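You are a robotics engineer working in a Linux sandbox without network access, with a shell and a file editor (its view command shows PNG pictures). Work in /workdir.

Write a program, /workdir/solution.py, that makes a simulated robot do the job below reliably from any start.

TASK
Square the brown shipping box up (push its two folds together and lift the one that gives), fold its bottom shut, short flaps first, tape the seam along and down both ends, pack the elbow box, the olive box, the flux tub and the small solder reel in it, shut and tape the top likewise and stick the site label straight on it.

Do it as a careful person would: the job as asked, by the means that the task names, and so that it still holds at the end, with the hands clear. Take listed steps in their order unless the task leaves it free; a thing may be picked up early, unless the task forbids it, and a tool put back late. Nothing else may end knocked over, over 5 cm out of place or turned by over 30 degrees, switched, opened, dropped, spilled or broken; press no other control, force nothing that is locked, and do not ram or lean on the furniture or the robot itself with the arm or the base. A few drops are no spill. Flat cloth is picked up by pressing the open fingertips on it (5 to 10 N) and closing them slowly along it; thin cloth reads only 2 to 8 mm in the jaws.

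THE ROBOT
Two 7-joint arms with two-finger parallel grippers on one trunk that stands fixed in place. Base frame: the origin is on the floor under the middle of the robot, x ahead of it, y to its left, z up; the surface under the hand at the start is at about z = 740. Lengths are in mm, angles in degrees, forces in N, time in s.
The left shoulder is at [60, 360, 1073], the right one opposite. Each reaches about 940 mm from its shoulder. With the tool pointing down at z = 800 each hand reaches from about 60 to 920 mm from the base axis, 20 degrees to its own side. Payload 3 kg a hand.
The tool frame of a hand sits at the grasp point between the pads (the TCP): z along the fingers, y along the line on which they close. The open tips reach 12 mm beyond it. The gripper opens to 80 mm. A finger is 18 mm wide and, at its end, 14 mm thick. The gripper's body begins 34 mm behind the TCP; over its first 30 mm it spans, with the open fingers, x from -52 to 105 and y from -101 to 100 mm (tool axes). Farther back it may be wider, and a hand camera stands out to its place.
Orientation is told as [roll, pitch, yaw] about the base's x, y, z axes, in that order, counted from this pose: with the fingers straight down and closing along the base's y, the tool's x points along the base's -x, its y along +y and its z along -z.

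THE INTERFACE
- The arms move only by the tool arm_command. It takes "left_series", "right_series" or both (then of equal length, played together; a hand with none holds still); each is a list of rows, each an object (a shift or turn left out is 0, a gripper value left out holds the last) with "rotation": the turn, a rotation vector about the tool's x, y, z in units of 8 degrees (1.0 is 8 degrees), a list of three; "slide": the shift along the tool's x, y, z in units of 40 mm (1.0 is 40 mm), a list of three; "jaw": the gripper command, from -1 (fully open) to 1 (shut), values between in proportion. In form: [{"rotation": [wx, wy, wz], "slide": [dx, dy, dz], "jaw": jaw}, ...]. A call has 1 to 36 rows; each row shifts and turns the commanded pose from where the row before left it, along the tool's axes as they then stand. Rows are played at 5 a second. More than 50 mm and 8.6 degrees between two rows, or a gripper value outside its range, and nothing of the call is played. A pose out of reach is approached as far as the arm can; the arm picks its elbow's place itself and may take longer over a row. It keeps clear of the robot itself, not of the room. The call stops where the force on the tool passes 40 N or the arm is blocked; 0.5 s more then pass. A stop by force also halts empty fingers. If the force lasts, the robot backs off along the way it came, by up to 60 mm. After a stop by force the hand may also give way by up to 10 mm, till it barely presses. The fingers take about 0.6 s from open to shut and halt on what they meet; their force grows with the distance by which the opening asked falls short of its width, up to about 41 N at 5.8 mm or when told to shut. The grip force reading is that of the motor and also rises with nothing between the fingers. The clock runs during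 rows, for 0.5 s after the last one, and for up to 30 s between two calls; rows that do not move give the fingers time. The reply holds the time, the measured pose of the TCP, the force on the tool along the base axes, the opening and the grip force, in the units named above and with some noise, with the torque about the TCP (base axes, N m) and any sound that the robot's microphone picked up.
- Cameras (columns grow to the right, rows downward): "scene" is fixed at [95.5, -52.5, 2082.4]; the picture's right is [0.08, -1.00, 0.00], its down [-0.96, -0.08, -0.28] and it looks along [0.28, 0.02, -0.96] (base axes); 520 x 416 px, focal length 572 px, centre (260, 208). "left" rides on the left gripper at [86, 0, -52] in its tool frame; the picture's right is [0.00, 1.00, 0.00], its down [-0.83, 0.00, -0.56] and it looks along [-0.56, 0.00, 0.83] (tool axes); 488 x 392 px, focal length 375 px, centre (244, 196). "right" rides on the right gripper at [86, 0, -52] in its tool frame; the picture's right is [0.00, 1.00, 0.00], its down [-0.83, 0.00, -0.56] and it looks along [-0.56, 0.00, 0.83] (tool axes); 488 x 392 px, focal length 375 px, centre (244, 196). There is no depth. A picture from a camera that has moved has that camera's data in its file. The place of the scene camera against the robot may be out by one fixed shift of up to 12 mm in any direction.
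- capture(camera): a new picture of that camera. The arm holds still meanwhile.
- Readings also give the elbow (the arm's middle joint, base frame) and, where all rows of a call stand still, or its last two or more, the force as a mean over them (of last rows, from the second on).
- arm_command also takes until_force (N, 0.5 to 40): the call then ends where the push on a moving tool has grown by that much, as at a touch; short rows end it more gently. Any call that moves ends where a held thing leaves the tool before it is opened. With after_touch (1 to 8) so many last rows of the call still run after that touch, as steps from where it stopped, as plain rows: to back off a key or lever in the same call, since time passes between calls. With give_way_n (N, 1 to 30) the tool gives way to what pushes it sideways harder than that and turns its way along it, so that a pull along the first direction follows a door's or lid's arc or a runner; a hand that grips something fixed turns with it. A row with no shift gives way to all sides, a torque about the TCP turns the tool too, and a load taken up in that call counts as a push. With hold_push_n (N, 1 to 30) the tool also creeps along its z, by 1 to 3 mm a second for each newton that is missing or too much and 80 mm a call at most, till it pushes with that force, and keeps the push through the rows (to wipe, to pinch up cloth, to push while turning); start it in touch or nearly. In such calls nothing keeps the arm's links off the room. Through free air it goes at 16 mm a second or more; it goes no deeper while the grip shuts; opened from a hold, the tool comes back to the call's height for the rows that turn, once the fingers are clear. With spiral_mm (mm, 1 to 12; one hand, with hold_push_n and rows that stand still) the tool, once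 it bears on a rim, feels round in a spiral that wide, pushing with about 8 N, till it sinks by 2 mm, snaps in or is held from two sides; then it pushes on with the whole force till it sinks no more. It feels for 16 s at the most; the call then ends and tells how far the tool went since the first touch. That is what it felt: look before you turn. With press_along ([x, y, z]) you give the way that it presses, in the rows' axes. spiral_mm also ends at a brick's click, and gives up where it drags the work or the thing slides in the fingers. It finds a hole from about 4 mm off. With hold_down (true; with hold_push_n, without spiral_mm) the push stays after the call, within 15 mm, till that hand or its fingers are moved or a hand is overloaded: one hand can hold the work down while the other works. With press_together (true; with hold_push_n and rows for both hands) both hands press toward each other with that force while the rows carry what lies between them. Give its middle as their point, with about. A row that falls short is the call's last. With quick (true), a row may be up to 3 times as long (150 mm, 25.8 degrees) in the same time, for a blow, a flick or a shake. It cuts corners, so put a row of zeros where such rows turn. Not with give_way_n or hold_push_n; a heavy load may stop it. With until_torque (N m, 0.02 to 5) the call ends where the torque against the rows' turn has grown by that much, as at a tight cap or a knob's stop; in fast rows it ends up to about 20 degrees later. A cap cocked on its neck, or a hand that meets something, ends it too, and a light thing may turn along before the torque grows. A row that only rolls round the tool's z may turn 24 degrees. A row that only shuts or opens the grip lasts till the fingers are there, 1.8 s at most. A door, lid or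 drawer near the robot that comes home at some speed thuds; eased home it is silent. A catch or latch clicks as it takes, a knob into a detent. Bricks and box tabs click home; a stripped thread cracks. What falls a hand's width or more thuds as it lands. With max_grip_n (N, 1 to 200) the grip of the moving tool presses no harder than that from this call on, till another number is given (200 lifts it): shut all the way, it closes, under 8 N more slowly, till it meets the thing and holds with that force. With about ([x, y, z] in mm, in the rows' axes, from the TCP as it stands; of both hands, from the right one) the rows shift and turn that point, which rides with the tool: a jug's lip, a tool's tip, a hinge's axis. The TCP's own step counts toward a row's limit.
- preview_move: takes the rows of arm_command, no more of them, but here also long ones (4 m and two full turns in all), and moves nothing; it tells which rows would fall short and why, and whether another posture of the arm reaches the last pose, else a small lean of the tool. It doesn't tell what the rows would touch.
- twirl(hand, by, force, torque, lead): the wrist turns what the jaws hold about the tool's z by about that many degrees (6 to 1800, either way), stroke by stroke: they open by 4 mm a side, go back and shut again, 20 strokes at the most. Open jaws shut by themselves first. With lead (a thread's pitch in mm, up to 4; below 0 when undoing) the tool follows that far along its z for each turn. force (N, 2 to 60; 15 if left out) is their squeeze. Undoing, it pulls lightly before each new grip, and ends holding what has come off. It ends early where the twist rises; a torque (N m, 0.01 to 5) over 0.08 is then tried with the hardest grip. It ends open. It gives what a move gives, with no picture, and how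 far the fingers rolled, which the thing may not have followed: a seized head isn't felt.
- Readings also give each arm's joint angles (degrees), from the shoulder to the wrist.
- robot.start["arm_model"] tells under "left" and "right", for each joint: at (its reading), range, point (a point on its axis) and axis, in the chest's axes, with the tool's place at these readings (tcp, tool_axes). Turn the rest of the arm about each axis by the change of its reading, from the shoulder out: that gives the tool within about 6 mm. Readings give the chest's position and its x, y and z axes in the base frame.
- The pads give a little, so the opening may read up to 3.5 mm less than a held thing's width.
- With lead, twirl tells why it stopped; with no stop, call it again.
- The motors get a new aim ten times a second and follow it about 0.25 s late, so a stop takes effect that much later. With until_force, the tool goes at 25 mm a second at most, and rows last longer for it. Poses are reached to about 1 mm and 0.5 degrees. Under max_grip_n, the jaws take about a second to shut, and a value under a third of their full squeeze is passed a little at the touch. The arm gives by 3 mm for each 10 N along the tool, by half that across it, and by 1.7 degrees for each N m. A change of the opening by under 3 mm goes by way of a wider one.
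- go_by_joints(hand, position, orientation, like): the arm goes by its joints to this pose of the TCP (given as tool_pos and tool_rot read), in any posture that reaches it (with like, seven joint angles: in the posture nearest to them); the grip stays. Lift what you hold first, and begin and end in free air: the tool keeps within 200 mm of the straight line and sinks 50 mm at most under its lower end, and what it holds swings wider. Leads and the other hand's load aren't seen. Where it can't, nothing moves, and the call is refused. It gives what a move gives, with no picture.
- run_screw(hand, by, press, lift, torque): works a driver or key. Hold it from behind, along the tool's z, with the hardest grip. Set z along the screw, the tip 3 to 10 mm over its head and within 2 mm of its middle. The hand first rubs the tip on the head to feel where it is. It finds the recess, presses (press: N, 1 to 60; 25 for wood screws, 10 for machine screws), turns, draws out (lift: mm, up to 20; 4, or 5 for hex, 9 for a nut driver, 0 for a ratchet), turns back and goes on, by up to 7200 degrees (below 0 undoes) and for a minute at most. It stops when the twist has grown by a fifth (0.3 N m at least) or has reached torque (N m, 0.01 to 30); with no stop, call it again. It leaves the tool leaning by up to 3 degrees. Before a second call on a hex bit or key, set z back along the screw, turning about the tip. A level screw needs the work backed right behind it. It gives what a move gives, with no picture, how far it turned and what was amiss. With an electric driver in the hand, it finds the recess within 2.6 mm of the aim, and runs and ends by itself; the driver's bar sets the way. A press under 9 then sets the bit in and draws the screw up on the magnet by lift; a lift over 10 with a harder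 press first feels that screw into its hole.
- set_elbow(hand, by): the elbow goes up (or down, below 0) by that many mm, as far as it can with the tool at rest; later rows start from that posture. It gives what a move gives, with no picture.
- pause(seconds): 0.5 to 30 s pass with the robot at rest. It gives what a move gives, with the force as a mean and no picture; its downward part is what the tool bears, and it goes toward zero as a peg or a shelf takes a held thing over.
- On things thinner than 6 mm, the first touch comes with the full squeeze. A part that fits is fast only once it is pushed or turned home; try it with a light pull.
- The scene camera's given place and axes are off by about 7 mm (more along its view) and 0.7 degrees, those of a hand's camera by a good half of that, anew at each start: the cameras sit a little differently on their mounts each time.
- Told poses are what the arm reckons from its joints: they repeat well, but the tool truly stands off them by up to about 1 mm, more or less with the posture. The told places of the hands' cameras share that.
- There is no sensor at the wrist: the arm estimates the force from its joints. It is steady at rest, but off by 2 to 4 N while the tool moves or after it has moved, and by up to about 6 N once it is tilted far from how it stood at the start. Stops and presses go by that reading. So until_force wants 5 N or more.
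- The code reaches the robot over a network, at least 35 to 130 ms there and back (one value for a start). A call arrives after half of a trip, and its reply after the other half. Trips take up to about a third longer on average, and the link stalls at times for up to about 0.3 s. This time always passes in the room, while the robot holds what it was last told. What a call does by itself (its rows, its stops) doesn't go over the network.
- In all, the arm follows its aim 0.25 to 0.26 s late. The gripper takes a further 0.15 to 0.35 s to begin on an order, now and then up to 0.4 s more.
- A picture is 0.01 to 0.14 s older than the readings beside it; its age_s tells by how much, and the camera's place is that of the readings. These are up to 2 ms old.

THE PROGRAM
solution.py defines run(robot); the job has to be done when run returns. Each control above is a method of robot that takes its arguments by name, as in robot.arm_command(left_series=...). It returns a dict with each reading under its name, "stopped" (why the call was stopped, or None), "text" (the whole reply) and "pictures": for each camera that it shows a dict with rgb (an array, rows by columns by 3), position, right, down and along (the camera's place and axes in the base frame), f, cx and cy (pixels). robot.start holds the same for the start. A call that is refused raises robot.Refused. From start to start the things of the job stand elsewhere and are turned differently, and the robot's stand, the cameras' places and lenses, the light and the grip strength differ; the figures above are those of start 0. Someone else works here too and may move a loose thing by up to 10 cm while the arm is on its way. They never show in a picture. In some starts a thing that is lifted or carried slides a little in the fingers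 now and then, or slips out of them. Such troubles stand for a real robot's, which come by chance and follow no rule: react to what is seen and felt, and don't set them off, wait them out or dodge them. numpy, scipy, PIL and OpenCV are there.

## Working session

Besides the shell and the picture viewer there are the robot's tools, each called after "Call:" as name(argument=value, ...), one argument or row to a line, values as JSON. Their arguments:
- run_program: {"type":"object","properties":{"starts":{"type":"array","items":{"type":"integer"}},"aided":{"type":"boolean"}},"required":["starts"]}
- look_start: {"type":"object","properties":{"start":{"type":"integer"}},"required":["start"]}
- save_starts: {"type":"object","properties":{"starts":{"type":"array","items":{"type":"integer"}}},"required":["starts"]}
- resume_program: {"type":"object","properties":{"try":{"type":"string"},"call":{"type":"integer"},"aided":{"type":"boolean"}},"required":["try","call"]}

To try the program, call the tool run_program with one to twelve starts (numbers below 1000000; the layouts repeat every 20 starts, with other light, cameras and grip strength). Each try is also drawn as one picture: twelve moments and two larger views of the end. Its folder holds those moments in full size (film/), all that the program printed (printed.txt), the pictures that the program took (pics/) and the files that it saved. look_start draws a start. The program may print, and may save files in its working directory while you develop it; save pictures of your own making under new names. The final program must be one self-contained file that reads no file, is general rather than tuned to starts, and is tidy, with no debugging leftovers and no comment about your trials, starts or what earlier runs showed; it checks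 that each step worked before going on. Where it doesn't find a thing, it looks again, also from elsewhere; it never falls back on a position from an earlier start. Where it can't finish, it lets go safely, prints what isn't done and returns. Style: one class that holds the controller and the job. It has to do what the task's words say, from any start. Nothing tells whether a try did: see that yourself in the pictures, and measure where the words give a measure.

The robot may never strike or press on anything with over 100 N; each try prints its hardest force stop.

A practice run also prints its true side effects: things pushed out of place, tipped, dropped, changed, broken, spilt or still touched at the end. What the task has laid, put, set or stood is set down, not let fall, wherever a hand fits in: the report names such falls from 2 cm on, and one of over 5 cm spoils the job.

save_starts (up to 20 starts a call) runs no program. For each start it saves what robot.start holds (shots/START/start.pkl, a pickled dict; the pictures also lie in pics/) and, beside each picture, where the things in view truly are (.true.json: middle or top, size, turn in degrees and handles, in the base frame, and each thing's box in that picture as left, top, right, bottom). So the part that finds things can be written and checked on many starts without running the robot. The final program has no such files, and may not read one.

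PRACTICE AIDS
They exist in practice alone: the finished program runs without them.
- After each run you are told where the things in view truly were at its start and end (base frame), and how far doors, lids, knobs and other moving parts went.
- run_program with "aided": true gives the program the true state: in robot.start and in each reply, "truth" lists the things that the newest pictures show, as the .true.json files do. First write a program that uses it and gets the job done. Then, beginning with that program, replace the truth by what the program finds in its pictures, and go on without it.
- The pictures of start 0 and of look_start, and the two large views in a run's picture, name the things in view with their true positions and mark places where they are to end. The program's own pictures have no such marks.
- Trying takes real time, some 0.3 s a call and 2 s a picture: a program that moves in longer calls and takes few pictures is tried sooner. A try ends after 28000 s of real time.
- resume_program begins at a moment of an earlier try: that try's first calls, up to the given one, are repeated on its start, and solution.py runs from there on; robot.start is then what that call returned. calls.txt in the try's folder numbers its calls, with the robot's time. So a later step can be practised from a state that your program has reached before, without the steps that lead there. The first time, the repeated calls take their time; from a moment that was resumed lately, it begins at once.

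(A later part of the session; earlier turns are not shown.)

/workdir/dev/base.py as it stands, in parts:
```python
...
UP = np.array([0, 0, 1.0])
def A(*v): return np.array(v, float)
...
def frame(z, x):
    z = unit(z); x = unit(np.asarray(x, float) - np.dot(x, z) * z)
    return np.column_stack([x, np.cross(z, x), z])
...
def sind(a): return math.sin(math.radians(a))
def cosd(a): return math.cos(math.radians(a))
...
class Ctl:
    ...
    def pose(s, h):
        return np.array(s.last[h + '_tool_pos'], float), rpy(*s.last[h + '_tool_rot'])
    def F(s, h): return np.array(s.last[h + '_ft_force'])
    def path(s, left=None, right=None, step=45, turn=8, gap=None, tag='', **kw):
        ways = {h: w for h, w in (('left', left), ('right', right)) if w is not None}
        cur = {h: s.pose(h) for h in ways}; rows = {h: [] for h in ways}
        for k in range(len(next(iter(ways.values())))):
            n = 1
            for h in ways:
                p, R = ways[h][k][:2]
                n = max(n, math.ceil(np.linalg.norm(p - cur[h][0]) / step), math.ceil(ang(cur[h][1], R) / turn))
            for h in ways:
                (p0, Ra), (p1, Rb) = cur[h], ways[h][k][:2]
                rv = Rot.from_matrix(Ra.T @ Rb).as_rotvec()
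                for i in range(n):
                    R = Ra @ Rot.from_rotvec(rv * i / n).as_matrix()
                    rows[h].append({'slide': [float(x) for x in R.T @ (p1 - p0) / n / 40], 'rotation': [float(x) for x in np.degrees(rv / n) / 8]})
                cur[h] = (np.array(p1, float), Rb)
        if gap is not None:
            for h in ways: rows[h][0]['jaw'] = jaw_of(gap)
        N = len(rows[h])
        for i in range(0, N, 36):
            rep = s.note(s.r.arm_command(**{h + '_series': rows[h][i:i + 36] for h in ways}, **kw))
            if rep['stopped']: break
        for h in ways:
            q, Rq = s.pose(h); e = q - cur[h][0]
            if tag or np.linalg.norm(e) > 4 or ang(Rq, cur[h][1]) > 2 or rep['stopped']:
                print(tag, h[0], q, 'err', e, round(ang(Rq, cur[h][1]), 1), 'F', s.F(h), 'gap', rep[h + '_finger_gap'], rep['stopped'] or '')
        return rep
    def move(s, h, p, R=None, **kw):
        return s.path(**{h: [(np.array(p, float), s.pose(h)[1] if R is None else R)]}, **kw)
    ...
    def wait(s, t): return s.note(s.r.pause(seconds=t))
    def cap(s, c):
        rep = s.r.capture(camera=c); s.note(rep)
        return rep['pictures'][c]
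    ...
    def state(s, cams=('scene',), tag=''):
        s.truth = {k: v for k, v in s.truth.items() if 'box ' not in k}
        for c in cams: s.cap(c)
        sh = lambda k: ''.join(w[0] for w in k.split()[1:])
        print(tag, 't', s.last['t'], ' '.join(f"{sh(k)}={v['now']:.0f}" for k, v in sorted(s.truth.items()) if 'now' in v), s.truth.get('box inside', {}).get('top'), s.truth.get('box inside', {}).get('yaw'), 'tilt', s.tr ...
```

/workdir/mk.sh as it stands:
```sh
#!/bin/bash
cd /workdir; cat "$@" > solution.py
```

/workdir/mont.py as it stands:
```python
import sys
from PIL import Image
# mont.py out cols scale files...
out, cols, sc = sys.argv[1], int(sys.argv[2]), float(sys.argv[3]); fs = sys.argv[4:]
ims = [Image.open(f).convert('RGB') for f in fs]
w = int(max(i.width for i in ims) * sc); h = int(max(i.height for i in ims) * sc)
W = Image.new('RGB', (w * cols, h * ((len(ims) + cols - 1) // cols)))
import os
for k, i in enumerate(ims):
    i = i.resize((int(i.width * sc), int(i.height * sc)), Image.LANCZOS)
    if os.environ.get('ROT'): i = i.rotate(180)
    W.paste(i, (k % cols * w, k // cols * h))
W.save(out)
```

Call:
run_program(
  starts=[9],
  aided=true,
)

```text
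start 9: the program ran to its end; ended at 32 s after 34 calls; force stops 0; side effects: order box left is still touched; picture: runs/005_start9/film.png
truly, at the start (base frame, mm): brown shipping box middle [445.0, -85.0, 742.0], turned -90.0 degrees; elbow box middle [450.0, 225.0, 764.0], turned -90.0 degrees; brown shipping box inside top [400.0, -85.0, 828.0], turned -90.0 degrees; olive box middle [360.0, 128.0, 760.0], turned -90.0 degrees; flux tub middle [450.0, 125.0, 764.0], turned -90.0 degrees; small solder reel middle [360.0, 230.0, 759.0], turned -90.0 degrees; site label middle [589.0, 140.0, 815.0], turned -90.0 degrees; brown shipping box front top flap middle [539.0, -85.0, 742.0], turned to 0.0 degrees (shut 90.0, open 0.0); brown shipping box back top flap middle [539.0, -255.0, 752.0], turned to 0.0 degrees (shut 90.0, open 0.0); brown shipping box left top flap middle [535.0, -50.0, 749.0], turned to 0.0 degrees (shut 90.0, open 0.0); shipping box leaflet middle [815.0, -170.0, 873.0], turned -90.0 degrees; brown shipping box back wall middle [445.0, -255.0, 752.0], turned to 178.0 degrees (shut 90.0, open 0.0); brown shipping box left wall middle [445.0, -50.0, 749.0], turned to 2.0 degrees (shut 90.0, open 0.0); brown shipping box front bottom flap middle [351.0, -85.0, 742.0], turned to 0.0 degrees (shut 90.0, open 0.0); brown shipping box left bottom flap middle [355.0, -50.0, 749.0], turned to 0.0 degrees (shut 90.0, open 0.0); brown shipping box back bottom flap middle [351.0, -255.0, 752.0], turned to 0.0 degrees (shut 90.0, open 0.0)
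truly, at the end (base frame, mm): elbow box middle [450.0, 225.0, 764.0], turned -90.0 degrees; olive box middle [360.0, 128.0, 760.0], turned -90.0 degrees; flux tub middle [450.0, 125.0, 764.0], turned -90.0 degrees; small solder reel middle [360.0, 230.0, 759.0], turned -90.0 degrees; site label middle [589.0, 140.0, 815.0], turned -90.0 degrees; brown shipping box left wall middle [446.0, -39.0, 749.0], turned to 2.0 degrees (shut 90.0, open 0.0); order tray middle [405.0, 180.0, 746.0], turned -90.0 degrees; brown shipping box left bottom flap middle [356.0, -38.0, 749.0], turned to 0.0 degrees (shut 90.0, open 0.0); brown shipping box right wall middle [445.0, -279.0, 745.0], turned to 2.0 degrees (shut 90.0, open 0.0); brown shipping box back wall middle [445.0, -244.0, 752.0], turned to 178.0 degrees (shut 90.0, open 0.0); brown shipping box front bottom flap middle [352.0, -73.0, 742.0], turned to 0.0 degrees (shut 90.0, open 0.0); brown shipping box right top flap middle [535.0, -279.0, 745.0], turned to -0.0 degrees (shut 90.0, open 0.0); brown shipping box front top flap middle [540.0, -74.0, 742.0], turned to 0.0 degrees (shut 90.0, open 0.0); brown shipping box right bottom flap middle [355.0, -278.0, 745.0], turned to -0.0 degrees (shut 90.0, open 0.0); red tape gun middle [465.0, -489.0, 769.0], turned 0.0 degrees; brown shipping box back top flap middle [539.0, -244.0, 752.0], turned to 0.0 degrees (shut 90.0, open 0.0)
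truly, parts that move: brown shipping box front top flap turns from 90 (shut) to 0 (open) degrees: 0 at the start, 0 to 0 on the way, 0 at the end; brown shipping box back top flap turns from 90 (shut) to 0 (open) degrees: 0 at the start, 0 to 0 on the way, 0 at the end; brown shipping box left top flap turns from 90 (shut) to 0 (open) degrees: 0 at the start, 0 to 0 on the way, 0 at the end; brown shipping box back wall turns from 90 (shut) to 0 (open) degrees: 178 at the start, 178 to 178 on the way, 178 at the end; brown shipping box left wall turns from 90 (shut) to 0 (open) degrees: 2 at the start, 2 to 2 on the way, 2 at the end; brown shipping box front bottom flap turns from 90 (shut) to 0 (open) degrees: 0 at the start, 0 to 0 on the way, 0 at the end; brown shipping box left bottom flap turns from 90 (shut) to 0 (open) degrees: 0 at the start, 0 to 0 on the way, 0 at the end; brown shipping box back bottom flap turns from 90 (shut) to 0 (open) degrees: 0 at the start, 0 to 0 on the way, 0 at the end
ool changed by as much as was asked; the commanded pose now lies on the row's line, as far along as the tool got
[ 444.4 -406.3  752.4] [0.2 0.  2. ]
[ 444.6 -406.4  752.4] [ 0.6 -0.1  1.8]
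[ 444.6 -406.4  752.4] [ 0.7 -0.2  1.7]
up r [ 445.2 -404.3  753.6] err [ 0.2  0.7 -0.4] 0.0 F [1.2 0.  0.9] gap 50.0 
l l [446.6  66.7 761.8] err [ 1.6 -3.3  5.3] 2.3 F [-2.1 -7.3 11. ] gap 50.0 
l l [444.3  58.  755.2] err [-0.7  9.  -1.3] 2.3 F [-2.1 13.1 12.7] gap 50.0 
push r [ 444.9 -373.   754.3] err [-0.1 -8.   0.3] 0.1 F [ 0.8 -0.3  0.6] gap 50.0 stopped in row 1 (right hand): the force on the tool changed by as much as was asked; the commanded pose now lies on the row's line, as far along as the tool got
 t 12.8 bbf=0 btf=0 bw=178 fbf=0 lbf=0 ltf=0 lw=2 rbf=-0 rtf=-0 rw=2 [401.0, -74.0, 828.0] -90.0 tilt 0
a8 r [ 445.  -372.2  771. ] err [ 0.1 -0.8 -1. ] 0.2 F [ 0.4  0.5 -1. ] gap 50.0 
   L [444.4  58.  755.5] [-3.1  0.8  1.7]
 t 14.3 bbf=0 bw=178 lbf=0 ltf=0 lw=2 rbf=-0 rtf=-0 rw=2 None None tilt 0
a16 r [ 445.5 -365.9  795.8] err [0.6 0.6 0.6] 0.5 F [0.5 0.  0.3] gap 50.0 
   L [444.3  57.9 755.5] [-2.   1.   0.8]
 t 15.7 bbf=0 bw=178 lbf=0 ltf=0 lw=2 rbf=-0 rtf=-0 rw=2 None None tilt 0
a30 r [ 444.5 -350.7  833.5] err [-0.4 -0.4  0.1] 0.2 F [ 0.4 -0.6 -0.9] gap 50.0 
   L [444.3  57.9 755.4] [-1.3 -0.4 -0.4]
 t 17.1 bw=178 fbf=0 lbf=0 ltf=0 lw=2 rbf=-0 rtf=-0 rw=2 None None tilt 0
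a45 r [ 444.5 -323.6  868.4] err [-0.4 -0.3 -0.2] 0.3 F [ 0.8  0.  -0.2] gap 50.0 
   L [444.4  58.  755.4] [-2.2  0.2 -0.6]
 t 18.6 bw=178 fbf=0 ftf=0 lbf=0 ltf=0 lw=2 rbf=-0 rtf=-0 rw=2 None None tilt 0
a60 r [ 445.5 -288.3  896. ] err [ 0.6 -0.2  0.4] 0.2 F [ 1.8 -0.6 -0.3] gap 50.0 
   L [444.4  57.9 755.4] [-0.6  0.6 -0.3]
 t 20.0 bw=178 fbf=0 ftf=0 lbf=0 ltf=0 lw=2 rbf=-0 rtf=-0 rw=2 None None tilt 0
back r [ 445.7 -302.7  887.8] err [ 0.2  0.6 -0.2] 0.1 F [1. 1. 2.] gap 50.0 
 t 21.6 bbf=0 btf=0 bw=178 fbf=0 ftf=0 lbf=0 ltf=0 lw=2 None None tilt 0
back r [ 445.7 -317.7  879.6] err [ 0.   0.  -0.2] 0.1 F [1.3 0.7 0.7] gap 50.0 
 t 23.0 bbf=0 btf=0 bw=178 fbf=0 ftf=0 lbf=0 ltf=0 lw=2 None None tilt 0
back r [ 444.8 -332.   871.4] err [-0.9  0.7 -0.2] 0.1 F [1.6 0.6 0.2] gap 50.0 
 t 24.4 bbf=0 btf=0 bw=178 fbf=0 ftf=0 lbf=0 ltf=0 lw=2 None None tilt 0
back r [ 445.1 -347.3  863.3] err [ 0.3 -0.3 -0.1] 0.0 F [1.4 0.5 1.5] gap 50.0 
 t 25.9 bbf=0 btf=0 bw=178 fbf=0 ftf=0 lbf=0 ltf=0 lw=2 None None tilt 0
 t 31.5 bbf=0 btf=0 bw=178 fbf=0 ftf=0 lbf=0 ltf=0 lw=2 None None tilt 0
```

```bash
cd /workdir && sed -i "s/rep\['stopped'\] or '')/(rep['stopped'] or '')[:70])/" dev/base.py && cat > dev/e1.py <<'EOF'
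def run(robot):
    c = Ctl(robot)
    O = A(445, 35, 740); u = A(0, -1, 0); v = A(1, 0, 0)
    RL = frame(-UP, -u); RR = frame(-UP, u)
    c.path(left=[(O - u * 20 + UP * 200, RL)], right=[(O + u * 430 + UP * 200, RR)], gap=50)
    c.path(left=[(O - u * 20 + UP * 14, RL)], right=[(O + u * 430 + UP * 14, RR)], tag='down')
    c.move('left', O - u * 8 + UP * 14, step=10, tag='l')
    for d in (420, 417, 414, 411):
        c.move('right', O + u * d + UP * 14, tag='push')
        if abs(c.F('right')[1]) > 9: break
    c.state(('left', 'right'))
    p = O + u * d + UP * 14
    piv = p - u * 170 * cosd(2) - UP * 170 * sind(2)
    for a0, a1 in [(2, 6), (6, 16), (16, 30), (30, 48)]:
        c.path(right=[(piv + 170 * (u * cosd(a) + UP * sind(a)), RR) for a in np.linspace(a0, a1, 5)[1:]], tag=f'a{a1}')
        print('   L', c.pose('left')[0], c.F('left'))
        c.state()
    c.cap('left'); c.cap('right')
    for k in range(4):
        c.move('right', c.pose('right')[0] + u * 8 - UP * 8, step=5, tag='back'); c.state()
    c.wait(5); c.state()
EOF
./mk.sh dev/base.py dev/e1.py; cat > dev/layouts.py <<'EOF'
import json, numpy as np, cv2
W=np.full((4*330,5*400,3),255,np.uint8)
for i in range(20):
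    th={}
    for c in ['scene','left','right']:
        for t in json.load(open(f'shots/{i}/pics/000_{c}.true.json'))['things']: th[t['name']]=t
    ox,oy=i%5*400,i//5*330
    P=lambda p:(int(ox+160-p[1]/3.2),int(oy+330-(p[0]-50)/3.2))
    def rect(c,s,yaw,col):
        a=np.radians(yaw);e=np.array([np.cos(a),np.sin(a)]);f=np.array([-e[1],e[0]]);c=np.array(c[:2])
        cv2.polylines(W,[np.array([P(c+e*s[0]/2*p+f*s[1]/2*q) for p,q in [(1,1),(1,-1),(-1,-1),(-1,1)]])],True,col,1)
    for n,t in th.items():
        if 'size' in t and 'brown' not in n: rect(t['centre'],t['size'],t['yaw'],(0,0,255) if 'gun' in n else (0,0,0))
    t=th['brown shipping box inside'];a=np.radians(t['yaw']);e=np.array([np.cos(a),np.sin(a)]);f=np.array([-e[1],e[0]])
    c=np.array(t['top'][:2])+f*45+e*85
    rect(c,(410,272),t['yaw'],(0,120,200))
    for y in (360,-360): cv2.circle(W,P((60,y)),4,(255,0,0),-1)
    cv2.putText(W,str(i),(ox+5,oy+20),0,0.6,(0,0,0))
    cv2.line(W,P((300,500)),P((300,-700)),(200,200,200))
    print(i,c.round(),t['yaw'],end=' | ')
cv2.imwrite('v/a.png',W)
EOF
python3 dev/layouts.py
```

```text
0 [ 452. -221.] -73.0 | 1 [ 576. -292.] -87.0 | 2 [ 491. -126.] -98.0 | 3 [ 468. -254.] -74.0 | 4 [ 723. -236.] -66.0 | 5 [ 444. -298.] -83.0 | 6 [ 503. -232.] -87.0 | 7 [ 497. -235.] -64.0 | 8 [ 492. -200.] -80.0 | 9 [ 445. -170.] -90.0 | 10 [ 483. -163.] -72.0 | 11 [ 476. -172.] -86.0 | 12 [ 449. -181.] -102.0 | 13 [ 476. -173.] -114.0 | 14 [ 417. -120.] -92.0 | 15 [ 441. -286.] -104.0 | 16 [ 547. -259.] -63.0 | 17 [ 445. -220.] -90.0 | 18 [ 540. -117.] -75.0 | 19 [ 488. -277.] -114.0 | 
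```

Call:
run_program(
  starts=[9],
  aided=true,
)

```text
start 9: the program ran to its end; ended at 25 s after 28 calls; force stops 1, the hardest at 42 N; side effects: none; picture: runs/006_start9/film.png
truly, at the start (base frame, mm): brown shipping box middle [445.0, -85.0, 742.0], turned -90.0 degrees; elbow box middle [450.0, 225.0, 764.0], turned -90.0 degrees; brown shipping box inside top [400.0, -85.0, 828.0], turned -90.0 degrees; olive box middle [360.0, 128.0, 760.0], turned -90.0 degrees; flux tub middle [450.0, 125.0, 764.0], turned -90.0 degrees; small solder reel middle [360.0, 230.0, 759.0], turned -90.0 degrees; site label middle [589.0, 140.0, 815.0], turned -90.0 degrees; brown shipping box front top flap middle [539.0, -85.0, 742.0], turned to 0.0 degrees (shut 90.0, open 0.0); brown shipping box back top flap middle [539.0, -255.0, 752.0], turned to 0.0 degrees (shut 90.0, open 0.0); brown shipping box left top flap middle [535.0, -50.0, 749.0], turned to 0.0 degrees (shut 90.0, open 0.0); shipping box leaflet middle [815.0, -170.0, 873.0], turned -90.0 degrees; brown shipping box back wall middle [445.0, -255.0, 752.0], turned to 178.0 degrees (shut 90.0, open 0.0); brown shipping box left wall middle [445.0, -50.0, 749.0], turned to 2.0 degrees (shut 90.0, open 0.0); brown shipping box front bottom flap middle [351.0, -85.0, 742.0], turned to 0.0 degrees (shut 90.0, open 0.0); brown shipping box left bottom flap middle [355.0, -50.0, 749.0], turned to 0.0 degrees (shut 90.0, open 0.0); brown shipping box back bottom flap middle [351.0, -255.0, 752.0], turned to 0.0 degrees (shut 90.0, open 0.0)
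truly, at the end (base frame, mm): brown shipping box middle [445.0, -77.0, 742.0], turned -90.0 degrees; elbow box middle [450.0, 225.0, 764.0], turned -90.0 degrees; olive box middle [360.0, 128.0, 760.0], turned -90.0 degrees; flux tub middle [450.0, 125.0, 764.0], turned -90.0 degrees; small solder reel middle [360.0, 230.0, 759.0], turned -90.0 degrees; site label middle [589.0, 140.0, 815.0], turned -90.0 degrees; brown shipping box left wall middle [445.0, -42.0, 749.0], turned to 2.0 degrees (shut 90.0, open 0.0); brown shipping box right wall middle [445.0, -283.0, 745.0], turned to 2.0 degrees (shut 90.0, open 0.0); order tray middle [405.0, 180.0, 746.0], turned -90.0 degrees; brown shipping box left top flap middle [535.0, -42.0, 748.0], turned to 0.2 degrees (shut 90.0, open 0.0); brown shipping box left bottom flap middle [355.0, -42.0, 748.0], turned to 0.2 degrees (shut 90.0, open 0.0); brown shipping box back wall middle [445.0, -247.0, 752.0], turned to 178.0 degrees (shut 90.0, open 0.0); brown shipping box right bottom flap middle [355.0, -282.0, 745.0], turned to 0.1 degrees (shut 90.0, open 0.0); brown shipping box right top flap middle [535.0, -282.0, 745.0], turned to -0.1 degrees (shut 90.0, open 0.0); red tape gun middle [465.0, -489.0, 769.0], turned 0.0 degrees; brown shipping box front top flap middle [539.0, -77.0, 742.0], turned to -0.0 degrees (shut 90.0, open 0.0)
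truly, parts that move: brown shipping box front top flap turns from 90 (shut) to 0 (open) degrees: 0 at the start, 0 to 0 on the way, -0 at the end; brown shipping box back top flap turns from 90 (shut) to 0 (open) degrees: 0 at the start, 0 to 0 on the way, 0 at the end; brown shipping box left top flap turns from 90 (shut) to 0 (open) degrees: 0 at the start, 0 to 0.2 on the way, 0.2 at the end; brown shipping box back wall turns from 90 (shut) to 0 (open) degrees: 178 at the start, 178 to 178 on the way, 178 at the end; brown shipping box left wall turns from 90 (shut) to 0 (open) degrees: 2 at the start, 2 to 2 on the way, 2 at the end; brown shipping box front bottom flap turns from 90 (shut) to 0 (open) degrees: 0 at the start, 0 to 0 on the way, 0 at the end; brown shipping box left bottom flap turns from 90 (shut) to 0 (open) degrees: 0 at the start, 0 to 0.2 on the way, 0.2 at the end; brown shipping box back bottom flap turns from 90 (shut) to 0 (open) degrees: 0 at the start, 0 to 0 on the way, 0 at the end
down l [445.1  53.7 755.2] err [ 0.1 -1.3  1.2] 0.7 F [-1.6  0.5 -0.6] gap 50.0 
down r [ 444.  -394.4  754.4] err [-1.   0.6  0.4] 0.5 F [0.3 0.4 1.5] gap 50.0 
l l [444.8  43.5 753.4] err [-0.2  0.5 -0.6] 0.1 F [-0.3  1.3 -1.2] gap 50.0 
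push r [ 444.9 -385.6  754. ] err [-0.1 -0.6  0. ] 0.1 F [ 0.6 -0.5  1.2] gap 50.0 
push r [ 445.4 -383.   754. ] err [ 0.4 -1.   0. ] 0.2 F [ 0.4 -4.2  0.6] gap 50.0 
push r [ 445.2 -380.6  754.1] err [ 0.2 -1.6  0.1] 0.1 F [ 0.7 -9.4  0.5] gap 50.0 
 t 7.8 bbf=0 btf=0 bw=178 ftf=0 lbf=0 ltf=0 lw=2 rbf=-0 rtf=-0 rw=2 [400.0, -82.0, 828.0] -90.0 tilt 0
a6 r [ 444.9 -379.2  765.5] err [-0.1 -1.  -0.3] 0.2 F [  1.1 -12.2  -0.9] gap 50.0 
   L [445.   47.9 753.4] [-0.2 11.2  0.6]
 t 9.3 bw=178 ftf=0 lbf=0 ltf=0 lw=2 rbf=-0 rtf=-0 rw=2 None None tilt 2
a16 r [ 445.5 -375.   795.6] err [ 0.5 -2.5  0.7] 0.3 F [  1.5 -19.7   1.3] gap 50.0 
   L [445.1  49.8 753.5] [-1.1 16.1  0.7]
 t 10.7 bw=178 ftf=0 lbf=0 ltf=0 lw=2 rbf=-0 rtf=-0 rw=2 None None tilt 6
a30 r [ 445.2 -364.4  830.4] err [ 0.2 -8.1 -2.7] 0.4 F [0.6 0.  1. ] gap 50.0 stopped in row 4 (right hand): the force on the tool passed its limit 
   L [444.7  54.6 753.2] [-2.  -0.3  0.8]
 t 12.3 bw=178 ftf=-0 lbf=0 ltf=0 lw=2 rbf=0 rtf=-0 rw=2 None None tilt 0
a48 r [ 444.9 -323.3  874.4] err [-0.1 -0.4 -0. ] 0.4 F [ 1.2 -0.5 -1.3] gap 50.0 
   L [445.   54.9 753.2] [-2.3  0.4  0.9]
 t 13.8 bw=178 fbf=0 ftf=-0 lbf=0 ltf=0 lw=2 rbf=0 rtf=-0 rw=2 None None tilt 0
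back r [ 445.1 -331.5  865.8] err [ 0.2 -0.2 -0.6] 0.1 F [0.9 0.5 1.9] gap 50.0 
 t 15.1 bw=178 fbf=0 ftf=-0 lbf=0 ltf=0 lw=2 rbf=0 rtf=-0 rw=2 None None tilt 0
back r [ 445.5 -339.3  857.8] err [0.4 0.2 0. ] 0.0 F [0.6 1.1 1.5] gap 50.0 
 t 16.4 bw=178 fbf=0 ftf=-0 lbf=0 ltf=0 lw=2 rbf=0 rtf=-0 rw=2 None None tilt 0
back r [ 444.9 -348.1  850.2] err [-0.6 -0.8  0.4] 0.0 F [ 0.6 -0.2  0.9] gap 50.0 
 t 17.6 bw=178 fbf=0 ftf=-0 lbf=0 ltf=0 lw=2 rbf=0 rtf=-0 rw=2 None None tilt 0
back r [ 444.7 -355.1  841.6] err [-0.2  1.  -0.6] 0.0 F [1.  0.5 1. ] gap 50.0 
 t 18.8 bw=178 ftf=-0 lbf=0 ltf=0 lw=2 rbf=0 rtf=-0 rw=2 None None tilt 0
 t 24.5 bw=178 ftf=-0 lbf=0 ltf=0 lw=2 rbf=0 rtf=-0 rw=2 None None tilt 0
```

View /workdir/v/a.png

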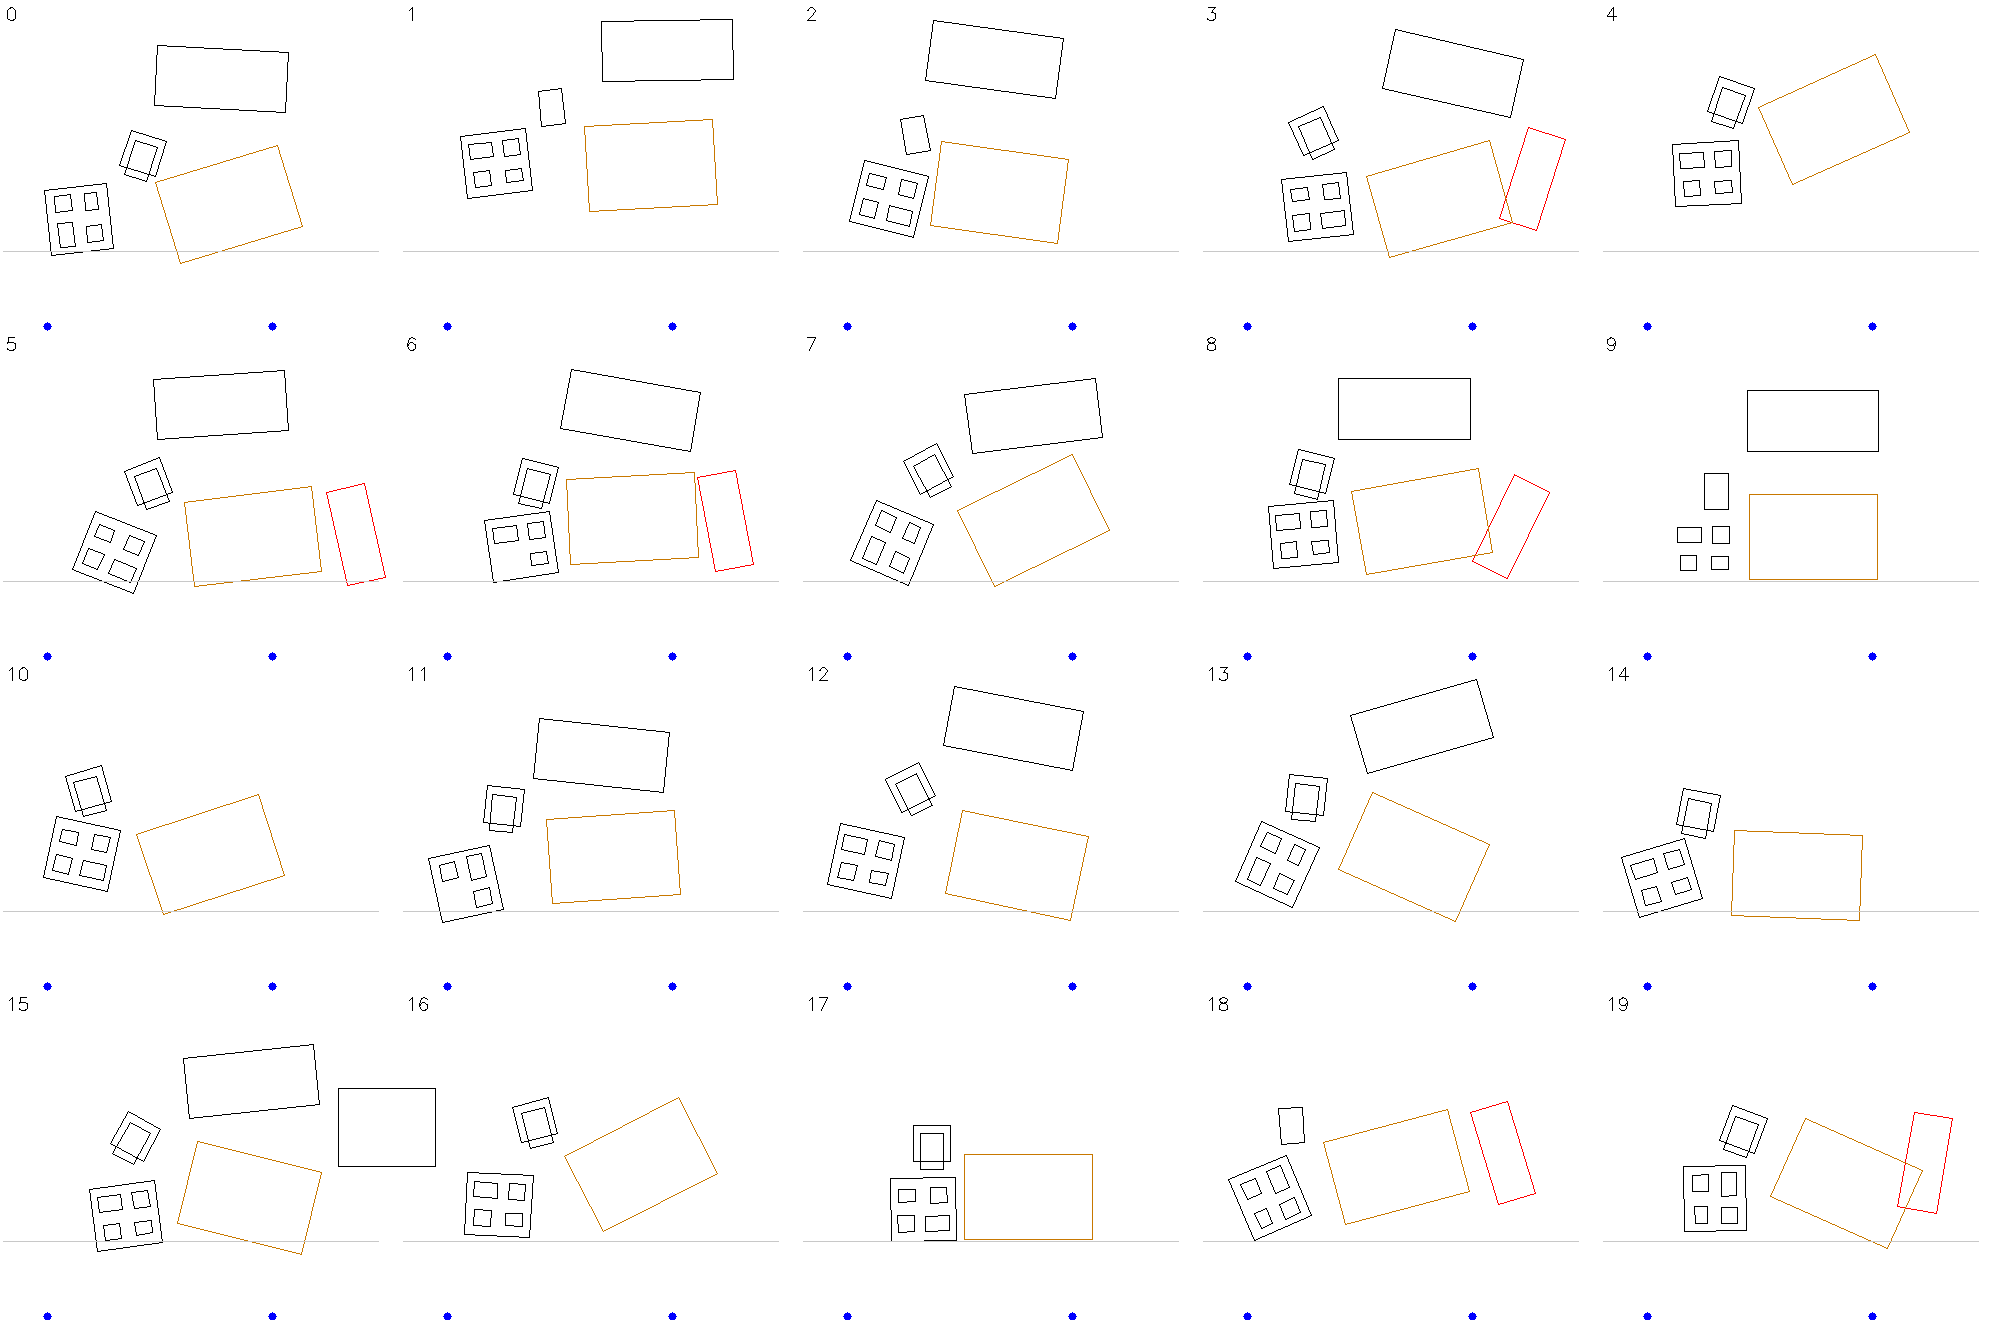

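```bash
cd /workdir && cat > dev/e1.py <<'EOF'
def run(robot):
    c = Ctl(robot)
    O = A(445, 35, 740); u = A(0, -1, 0); v = A(1, 0, 0)
    for tl, tr, side in [(0, 0, 'left'), (12, 20, 'right'), (12, 20, 'left'), (12, -15, 'right'), (12, -15, 'left')]:
        c.state(('scene',), tag='before')
        t = c.truth['box left wall']['centre']; O = A(445, t[1] + 85, 740)
        RL = frame(u * sind(tl) - UP * cosd(tl), u); RR = frame(-u * sind(tr) - UP * cosd(tr), -u)
        zl = 13 * cosd(tl) + 9 * abs(sind(tl)) + .7; zr = 13 * cosd(tr) + 9 * abs(sind(tr)) + .7
        ul = -9 * cosd(tl) - 12 * sind(tl); ur = 410 + 9 * cosd(tr) + max(0, 12 * sind(tr))
        c.path(left=[(O + u * (ul - 10) + UP * 100, RL)], right=[(O + u * (ur + 10) + UP * 100, RR)], gap=50)
        c.path(left=[(O + u * (ul - 10) + UP * zl, RL)], right=[(O + u * (ur + 10) + UP * zr, RR)], step=20)
        pl = O + u * ul + UP * zl; pr = O + u * ur + UP * zr
        for k in range(8):
            c.path(left=[(pl, RL)], right=[(pr, RR)])
            f = (c.F('left')[1] - c.F('right')[1]) / 2
            if f > 20: break
            d = min(3, (23 - f) / 6.6); pl = pl + u * d; pr = pr - u * d
        print('==', tl, tr, side, 'pushed', c.pose('left')[0], c.pose('right')[0], c.F('left'), c.F('right'))
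        for h in (10, 25, 40):
            dd = h * h / 820 + h * 0.015 * (1 if side == 'right' else -1)
            if side == 'right': c.path(left=[(pl, RL)], right=[(pr + UP * h - u * dd, RR)], step=8)
            else: c.path(left=[(pl + UP * h + u * dd, RL)], right=[(pr, RR)], step=8)
            c.state(('left', 'right'), tag=f'{h} {c.F("left")} {c.F("right")}')
        if c.truth['box left wall']['now'] > 4: return
        c.path(left=[(pl, RL), (pl - u * 15, RL), (pl - u * 15 + UP * 100, RL), (pl - u * 15 + UP * 200, RL)], right=[(pr, RR), (pr + u * 15, RR), (pr + u * 15 + UP * 100, RR), (pr + u * 15 + UP * 200, RR)], step=20)
EOF
./mk.sh dev/base.py dev/e1.py
```

```text
(no output)
```

Call:
run_program(
  starts=[9],
  aided=true,
)

```text
start 9: the program ran to its end; ended at 45 s after 66 calls; force stops 9, the hardest at 44 N; side effects: order box back is still touched; order box left is still touched; picture: runs/007_start9/film.png
truly, at the start (base frame, mm): brown shipping box middle [445.0, -85.0, 742.0], turned -90.0 degrees; elbow box middle [450.0, 225.0, 764.0], turned -90.0 degrees; brown shipping box inside top [400.0, -85.0, 828.0], turned -90.0 degrees; olive box middle [360.0, 128.0, 760.0], turned -90.0 degrees; flux tub middle [450.0, 125.0, 764.0], turned -90.0 degrees; small solder reel middle [360.0, 230.0, 759.0], turned -90.0 degrees; site label middle [589.0, 140.0, 815.0], turned -90.0 degrees; brown shipping box front top flap middle [539.0, -85.0, 742.0], turned to 0.0 degrees (shut 90.0, open 0.0); brown shipping box back top flap middle [539.0, -255.0, 752.0], turned to 0.0 degrees (shut 90.0, open 0.0); brown shipping box left top flap middle [535.0, -50.0, 749.0], turned to 0.0 degrees (shut 90.0, open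 0.0); shipping box leaflet middle [815.0, -170.0, 873.0], turned -90.0 degrees; brown shipping box back wall middle [445.0, -255.0, 752.0], turned to 178.0 degrees (shut 90.0, open 0.0); brown shipping box left wall middle [445.0, -50.0, 749.0], turned to 2.0 degrees (shut 90.0, open 0.0); brown shipping box front bottom flap middle [351.0, -85.0, 742.0], turned to 0.0 degrees (shut 90.0, open 0.0); brown shipping box left bottom flap middle [355.0, -50.0, 749.0], turned to 0.0 degrees (shut 90.0, open 0.0); brown shipping box back bottom flap middle [351.0, -255.0, 752.0], turned to 0.0 degrees (shut 90.0, open 0.0)
truly, at the end (base frame, mm): elbow box middle [450.0, 225.0, 764.0], turned -90.0 degrees; olive box middle [360.0, 128.0, 760.0], turned -90.0 degrees; flux tub middle [450.0, 125.0, 764.0], turned -90.0 degrees; small solder reel middle [360.0, 230.0, 759.0], turned -90.0 degrees; site label middle [589.0, 140.0, 815.0], turned -90.0 degrees; brown shipping box left wall middle [445.0, -40.0, 767.0], turned to 14.2 degrees (shut 90.0, open 0.0); brown shipping box back wall middle [446.0, -243.0, 787.0], turned to 165.8 degrees (shut 90.0, open 0.0); brown shipping box left top flap middle [535.0, -40.0, 767.0], turned to 0.0 degrees (shut 90.0, open 0.0); brown shipping box right bottom flap middle [356.0, -281.0, 763.0], turned to 0.2 degrees (shut 90.0, open 0.0); brown shipping box left bottom flap middle [355.0, -40.0, 767.0], turned to 0.0 degrees (shut 90.0, open 0.0); order tray middle [405.0, 180.0, 746.0], turned -90.0 degrees; red tape gun middle [465.0, -516.0, 769.0], turned -1.0 degrees; brown shipping box back bottom flap middle [352.0, -243.0, 787.0], turned to 0.1 degrees (shut 90.0, open 0.0); brown shipping box back top flap middle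 [539.0, -243.0, 787.0], turned to 0.1 degrees (shut 90.0, open 0.0); brown shipping box front top flap middle [539.0, -78.0, 742.0], turned to 0.3 degrees (shut 90.0, open 0.0); brown shipping box front bottom flap middle [351.0, -78.0, 742.0], turned to 0.2 degrees (shut 90.0, open 0.0)
truly, parts that move: brown shipping box front top flap turns from 90 (shut) to 0 (open) degrees: 0 at the start, 0 to 0.3 on the way, 0.3 at the end; brown shipping box back top flap turns from 90 (shut) to 0 (open) degrees: 0 at the start, 0 to 0.1 on the way, 0.1 at the end; brown shipping box left top flap turns from 90 (shut) to 0 (open) degrees: 0 at the start, 0 to 0.1 on the way, 0 at the end; brown shipping box back wall turns from 90 (shut) to 0 (open) degrees: 178 at the start, 165.7 to 178 on the way, 165.8 at the end; brown shipping box left wall turns from 90 (shut) to 0 (open) degrees: 2 at the start, 2 to 14.3 on the way, 14.2 at the end; brown shipping box front bottom flap turns from 90 (shut) to 0 (open) degrees: 0 at the start, 0 to 0.2 on the way, 0.2 at the end; brown shipping box left bottom flap turns from 90 (shut) to 0 (open) degrees: 0 at the start, 0 to 0.1 on the way, 0 at the end; brown shipping box back bottom flap turns from 90 (shut) to 0 (open) degrees: 0 at the start, 0 to 0.1 on the way, 0.1 at the end
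1.9 31.  -0.8] gap 50.0 
 r [ 444.9 -385.4  757.4] err [-0.1 -5.   1.4] 0.6 F [  2.3 -30.5   2.1] gap 50.0 
== 12 20 left pushed [445.8  46.5 754.6] [ 444.9 -385.4  757.4] [-1.9 31.  -0.8] [  2.3 -30.5   2.1]
 l [445.8  46.2 761.7] err [ 0.8  5.  -3.6] 0.4 F [-1.9 -0.1  0.6] gap 50.0 stopped in row 2 (right hand): the force on the tool passed its limit 
 r [ 445.2 -384.9  756.6] err [ 0.2 -4.5  0.6] 0.7 F [ 0.2 -0.6  0.5] gap 50.0 stopped in row 2 (right hand): the force on the tool passed its limit 
10 [-1.9 -0.1  0.6] [ 0.2 -0.6  0.5] t 30.8 bbf=0 btf=0 bw=178 fbf=0 ftf=0 lbf=0 ltf=0 lw=2 None None tilt 2
25 [-2.4  2.1  0.1] [ 2.4 -0.6  0.4] t 32.1 bbf=0 btf=0 bw=178 fbf=0 ftf=0 lbf=0 ltf=0 lw=2 None None tilt 2
40 [-2.5  0.  -1.7] [ 0.9 -1.4  0.2] t 33.2 bbf=0 btf=0 bw=178 fbf=0 ftf=0 lbf=0 ltf=0 lw=2 None None tilt 2
 l [445.   41.7 759.6] err [   0.   -14.4 -195.7] 0.2 F [-1.6  2.6  3. ] gap 50.0 stopped in row 4 (left hand): the force on the tool passed its limit a
 r [ 445.9 -382.3  756.3] err [   0.9   13.1 -199.7] 0.3 F [ 0.5 -1.2 -0.4] gap 50.0 stopped in row 4 (left hand): the force on the tool passed its limit a
before t 34.5 bbf=0 btf=0 bw=178 fbf=0 ftf=0 lbf=0 ltf=0 lw=2 None None tilt 0
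 l [445.4  53.9 754.5] err [ 0.4  4.8 -0.8] 0.5 F [-1.2 18.4 -0.2] gap 50.0 
 r [ 443.8 -374.9  756. ] err [-1.2 -4.4  0.4] 0.3 F [  2.3 -19.    0. ] gap 50.0 
 l [445.6  54.4 754.4] err [ 0.6  6.  -0.9] 0.5 F [-1.2 32.2 -0.1] gap 50.0 
 r [ 444.2 -374.3  755.1] err [-0.8 -4.5 -0.5] 0.5 F [  2.1 -31.2   1.4] gap 50.0 
== 12 -15 right pushed [445.6  54.4 754.4] [ 444.2 -374.3  755.1] [-1.2 32.2 -0.1] [  2.1 -31.2   1.4]
 l [445.5  54.  753.8] err [ 0.5  5.6 -1.5] 0.5 F [-2.   1.2 -1.7] gap 50.0 stopped in row 2 (left hand): the force on the tool passed its limit a
 r [ 444.2 -374.2  759.8] err [-0.8 -4.7 -5.8] 0.3 F [ 1.5 -0.3 -0.2] gap 50.0 stopped in row 2 (left hand): the force on the tool passed its limit a
10 [-2.   1.2 -1.7] [ 1.5 -0.3 -0.2] t 42.4 bbf=0 btf=0 bw=178 fbf=0 ftf=0 lbf=0 ltf=0 lw=2 None None tilt 0
 l [446.   53.9 754.1] err [ 1.   5.5 -1.2] 0.3 F [-0.5 13.6 -2.2] gap 50.0 
 r [ 444.4 -372.8  780.2] err [-0.6 -4.1 -0.4] 0.4 F [  1.3 -12.8   0.3] gap 50.0 
25 [-0.5 13.6 -2.2] [  1.3 -12.8   0.3] t 43.7 bbf=0 bw=178 fbf=0 ftf=0 lbf=0 ltf=0 lw=2 None None tilt 3
 l [445.4  52.4 755. ] err [ 0.4  4.  -0.3] 0.5 F [-1.2 23.9 -2.6] gap 50.0 
40 [-1.2 23.9 -2.6] [  1.6 -22.2   3.3] t 45.0 bbf=0 bw=166 fbf=0 ftf=0 lbf=0 ltf=0 lw=14 None None tilt 0
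```

```bash
cd /workdir; grep -v '^ [lr] ' runs/007_start9/printed.txt | sed 's/[a-z][bt]f=-\?0 //g' | head -24; tail -8 runs/007_start9/calls.txt; F=($(ls runs/007_start9/pics/*png)); ROT=1 python3 mont.py v/a.png 2 1.3 ${F[@]: -2}
```

```text
before t 0.0 bw=178 lw=2 [400.0, -85.0, 828.0] -90.0 tilt 0
== 0 0 left pushed [445.3  44.1 754. ] [ 445.  -383.4  753.9] [-1.6 20.8  6.4] [ -0.7 -22.8  -0.5]
10 [-0.3 34.  -0.9] [ -0.1 -34.9   0.3] t 8.4 bw=176 lw=4 [400.0, -85.0, 831.0] -90.0 tilt 1
25 [-0.4  1.  -1.3] [ 0.8 -0.4 -0.3] t 9.6 bw=178 lw=2 [400.0, -83.0, 829.0] -90.0 tilt 0
40 [ 0.4 -0.3 -0.8] [ 1.2 -0.6  0.3] t 11.1 bw=178 lw=2 [401.0, -81.0, 829.0] -90.0 tilt 0
before t 12.6 bw=178 lw=2 None None tilt 0
== 12 20 right pushed [446.   51.6 754.4] [ 445.8 -380.2  757.6] [-2.1 32.7  1.8] [  1.4 -31.    5. ]
10 [ 1.4  1.  -0.3] [1.6 0.5 1. ] t 19.8 bw=178 lw=2 None None tilt 0
25 [-0.5  1.8  0. ] [1.6 0.4 0.4] t 21.1 bw=178 lw=2 None None tilt 0
40 [-1.6  0.4 -1.2] [ 0.3 -0.4  0.7] t 22.3 bw=178 lw=2 None None tilt 0
before t 23.8 bw=178 lw=2 None None tilt 2
== 12 20 left pushed [445.8  46.5 754.6] [ 444.9 -385.4  757.4] [-1.9 31.  -0.8] [  2.3 -30.5   2.1]
10 [-1.9 -0.1  0.6] [ 0.2 -0.6  0.5] t 30.8 bw=178 lw=2 None None tilt 2
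25 [-2.4  2.1  0.1] [ 2.4 -0.6  0.4] t 32.1 bw=178 lw=2 None None tilt 2
40 [-2.5  0.  -1.7] [ 0.9 -1.4  0.2] t 33.2 bw=178 lw=2 None None tilt 2
before t 34.5 bw=178 lw=2 None None tilt 0
== 12 -15 right pushed [445.6  54.4 754.4] [ 444.2 -374.3  755.1] [-1.2 32.2 -0.1] [  2.1 -31.2   1.4]
10 [-2.   1.2 -1.7] [ 1.5 -0.3 -0.2] t 42.4 bw=178 lw=2 None None tilt 0
25 [-0.5 13.6 -2.2] [  1.3 -12.8   0.3] t 43.7 bw=178 lw=2 None None tilt 3
40 [-1.2 23.9 -2.6] [  1.6 -22.2   3.3] t 45.0 bw=166 lw=14 None None tilt 0
59 42.5 s capture
60 42.5 s capture
61 43.7 s arm_command
62 43.8 s capture
63 43.8 s capture
64 45.0 s arm_command
65 45.0 s capture
66 45.1 s capture
```

View /workdir/v/a.png

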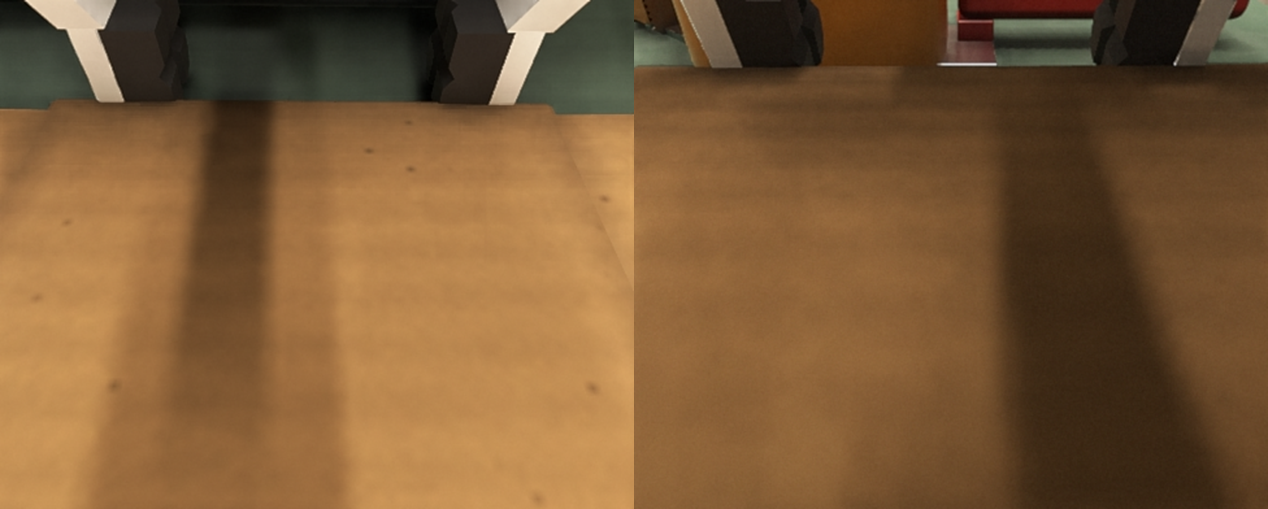

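```bash
cd /workdir && cat > dev/e1.py <<'EOF'
def run(robot):
    c = Ctl(robot)
    u = A(0, -1, 0); v = A(1, 0, 0)
    p, RR = c.pose('right')
    piv = p - u * 170 * cosd(14.2) - UP * 170 * sind(14.2)
    def arc(a0, a1, R=None, off=0):
        c.path(right=[(piv + 170 * (u * cosd(a) + UP * sind(a)) + off, RR if R is None else R) for a in np.linspace(a0, a1, 5)[1:]])
        c.state(('left', 'right'), tag=f'{a1} {c.F("left")} {c.F("right")} {c.pose("right")[0]}')
    a = 14.2
    for b in (20, 26, 32, 38, 32, 26, 20, 14):
        arc(a, b); a = b
    c.wait(5); c.state()
EOF
./mk.sh dev/base.py dev/e1.py; sed -i "s/for k, v in sorted(s.truth.items()) if 'now' in v)/for k, v in sorted(s.truth.items()) if 'now' in v and abs(v['now']) > 0.6)/" dev/base.py; ./mk.sh dev/base.py dev/e1.py
```

```text
(no output)
```

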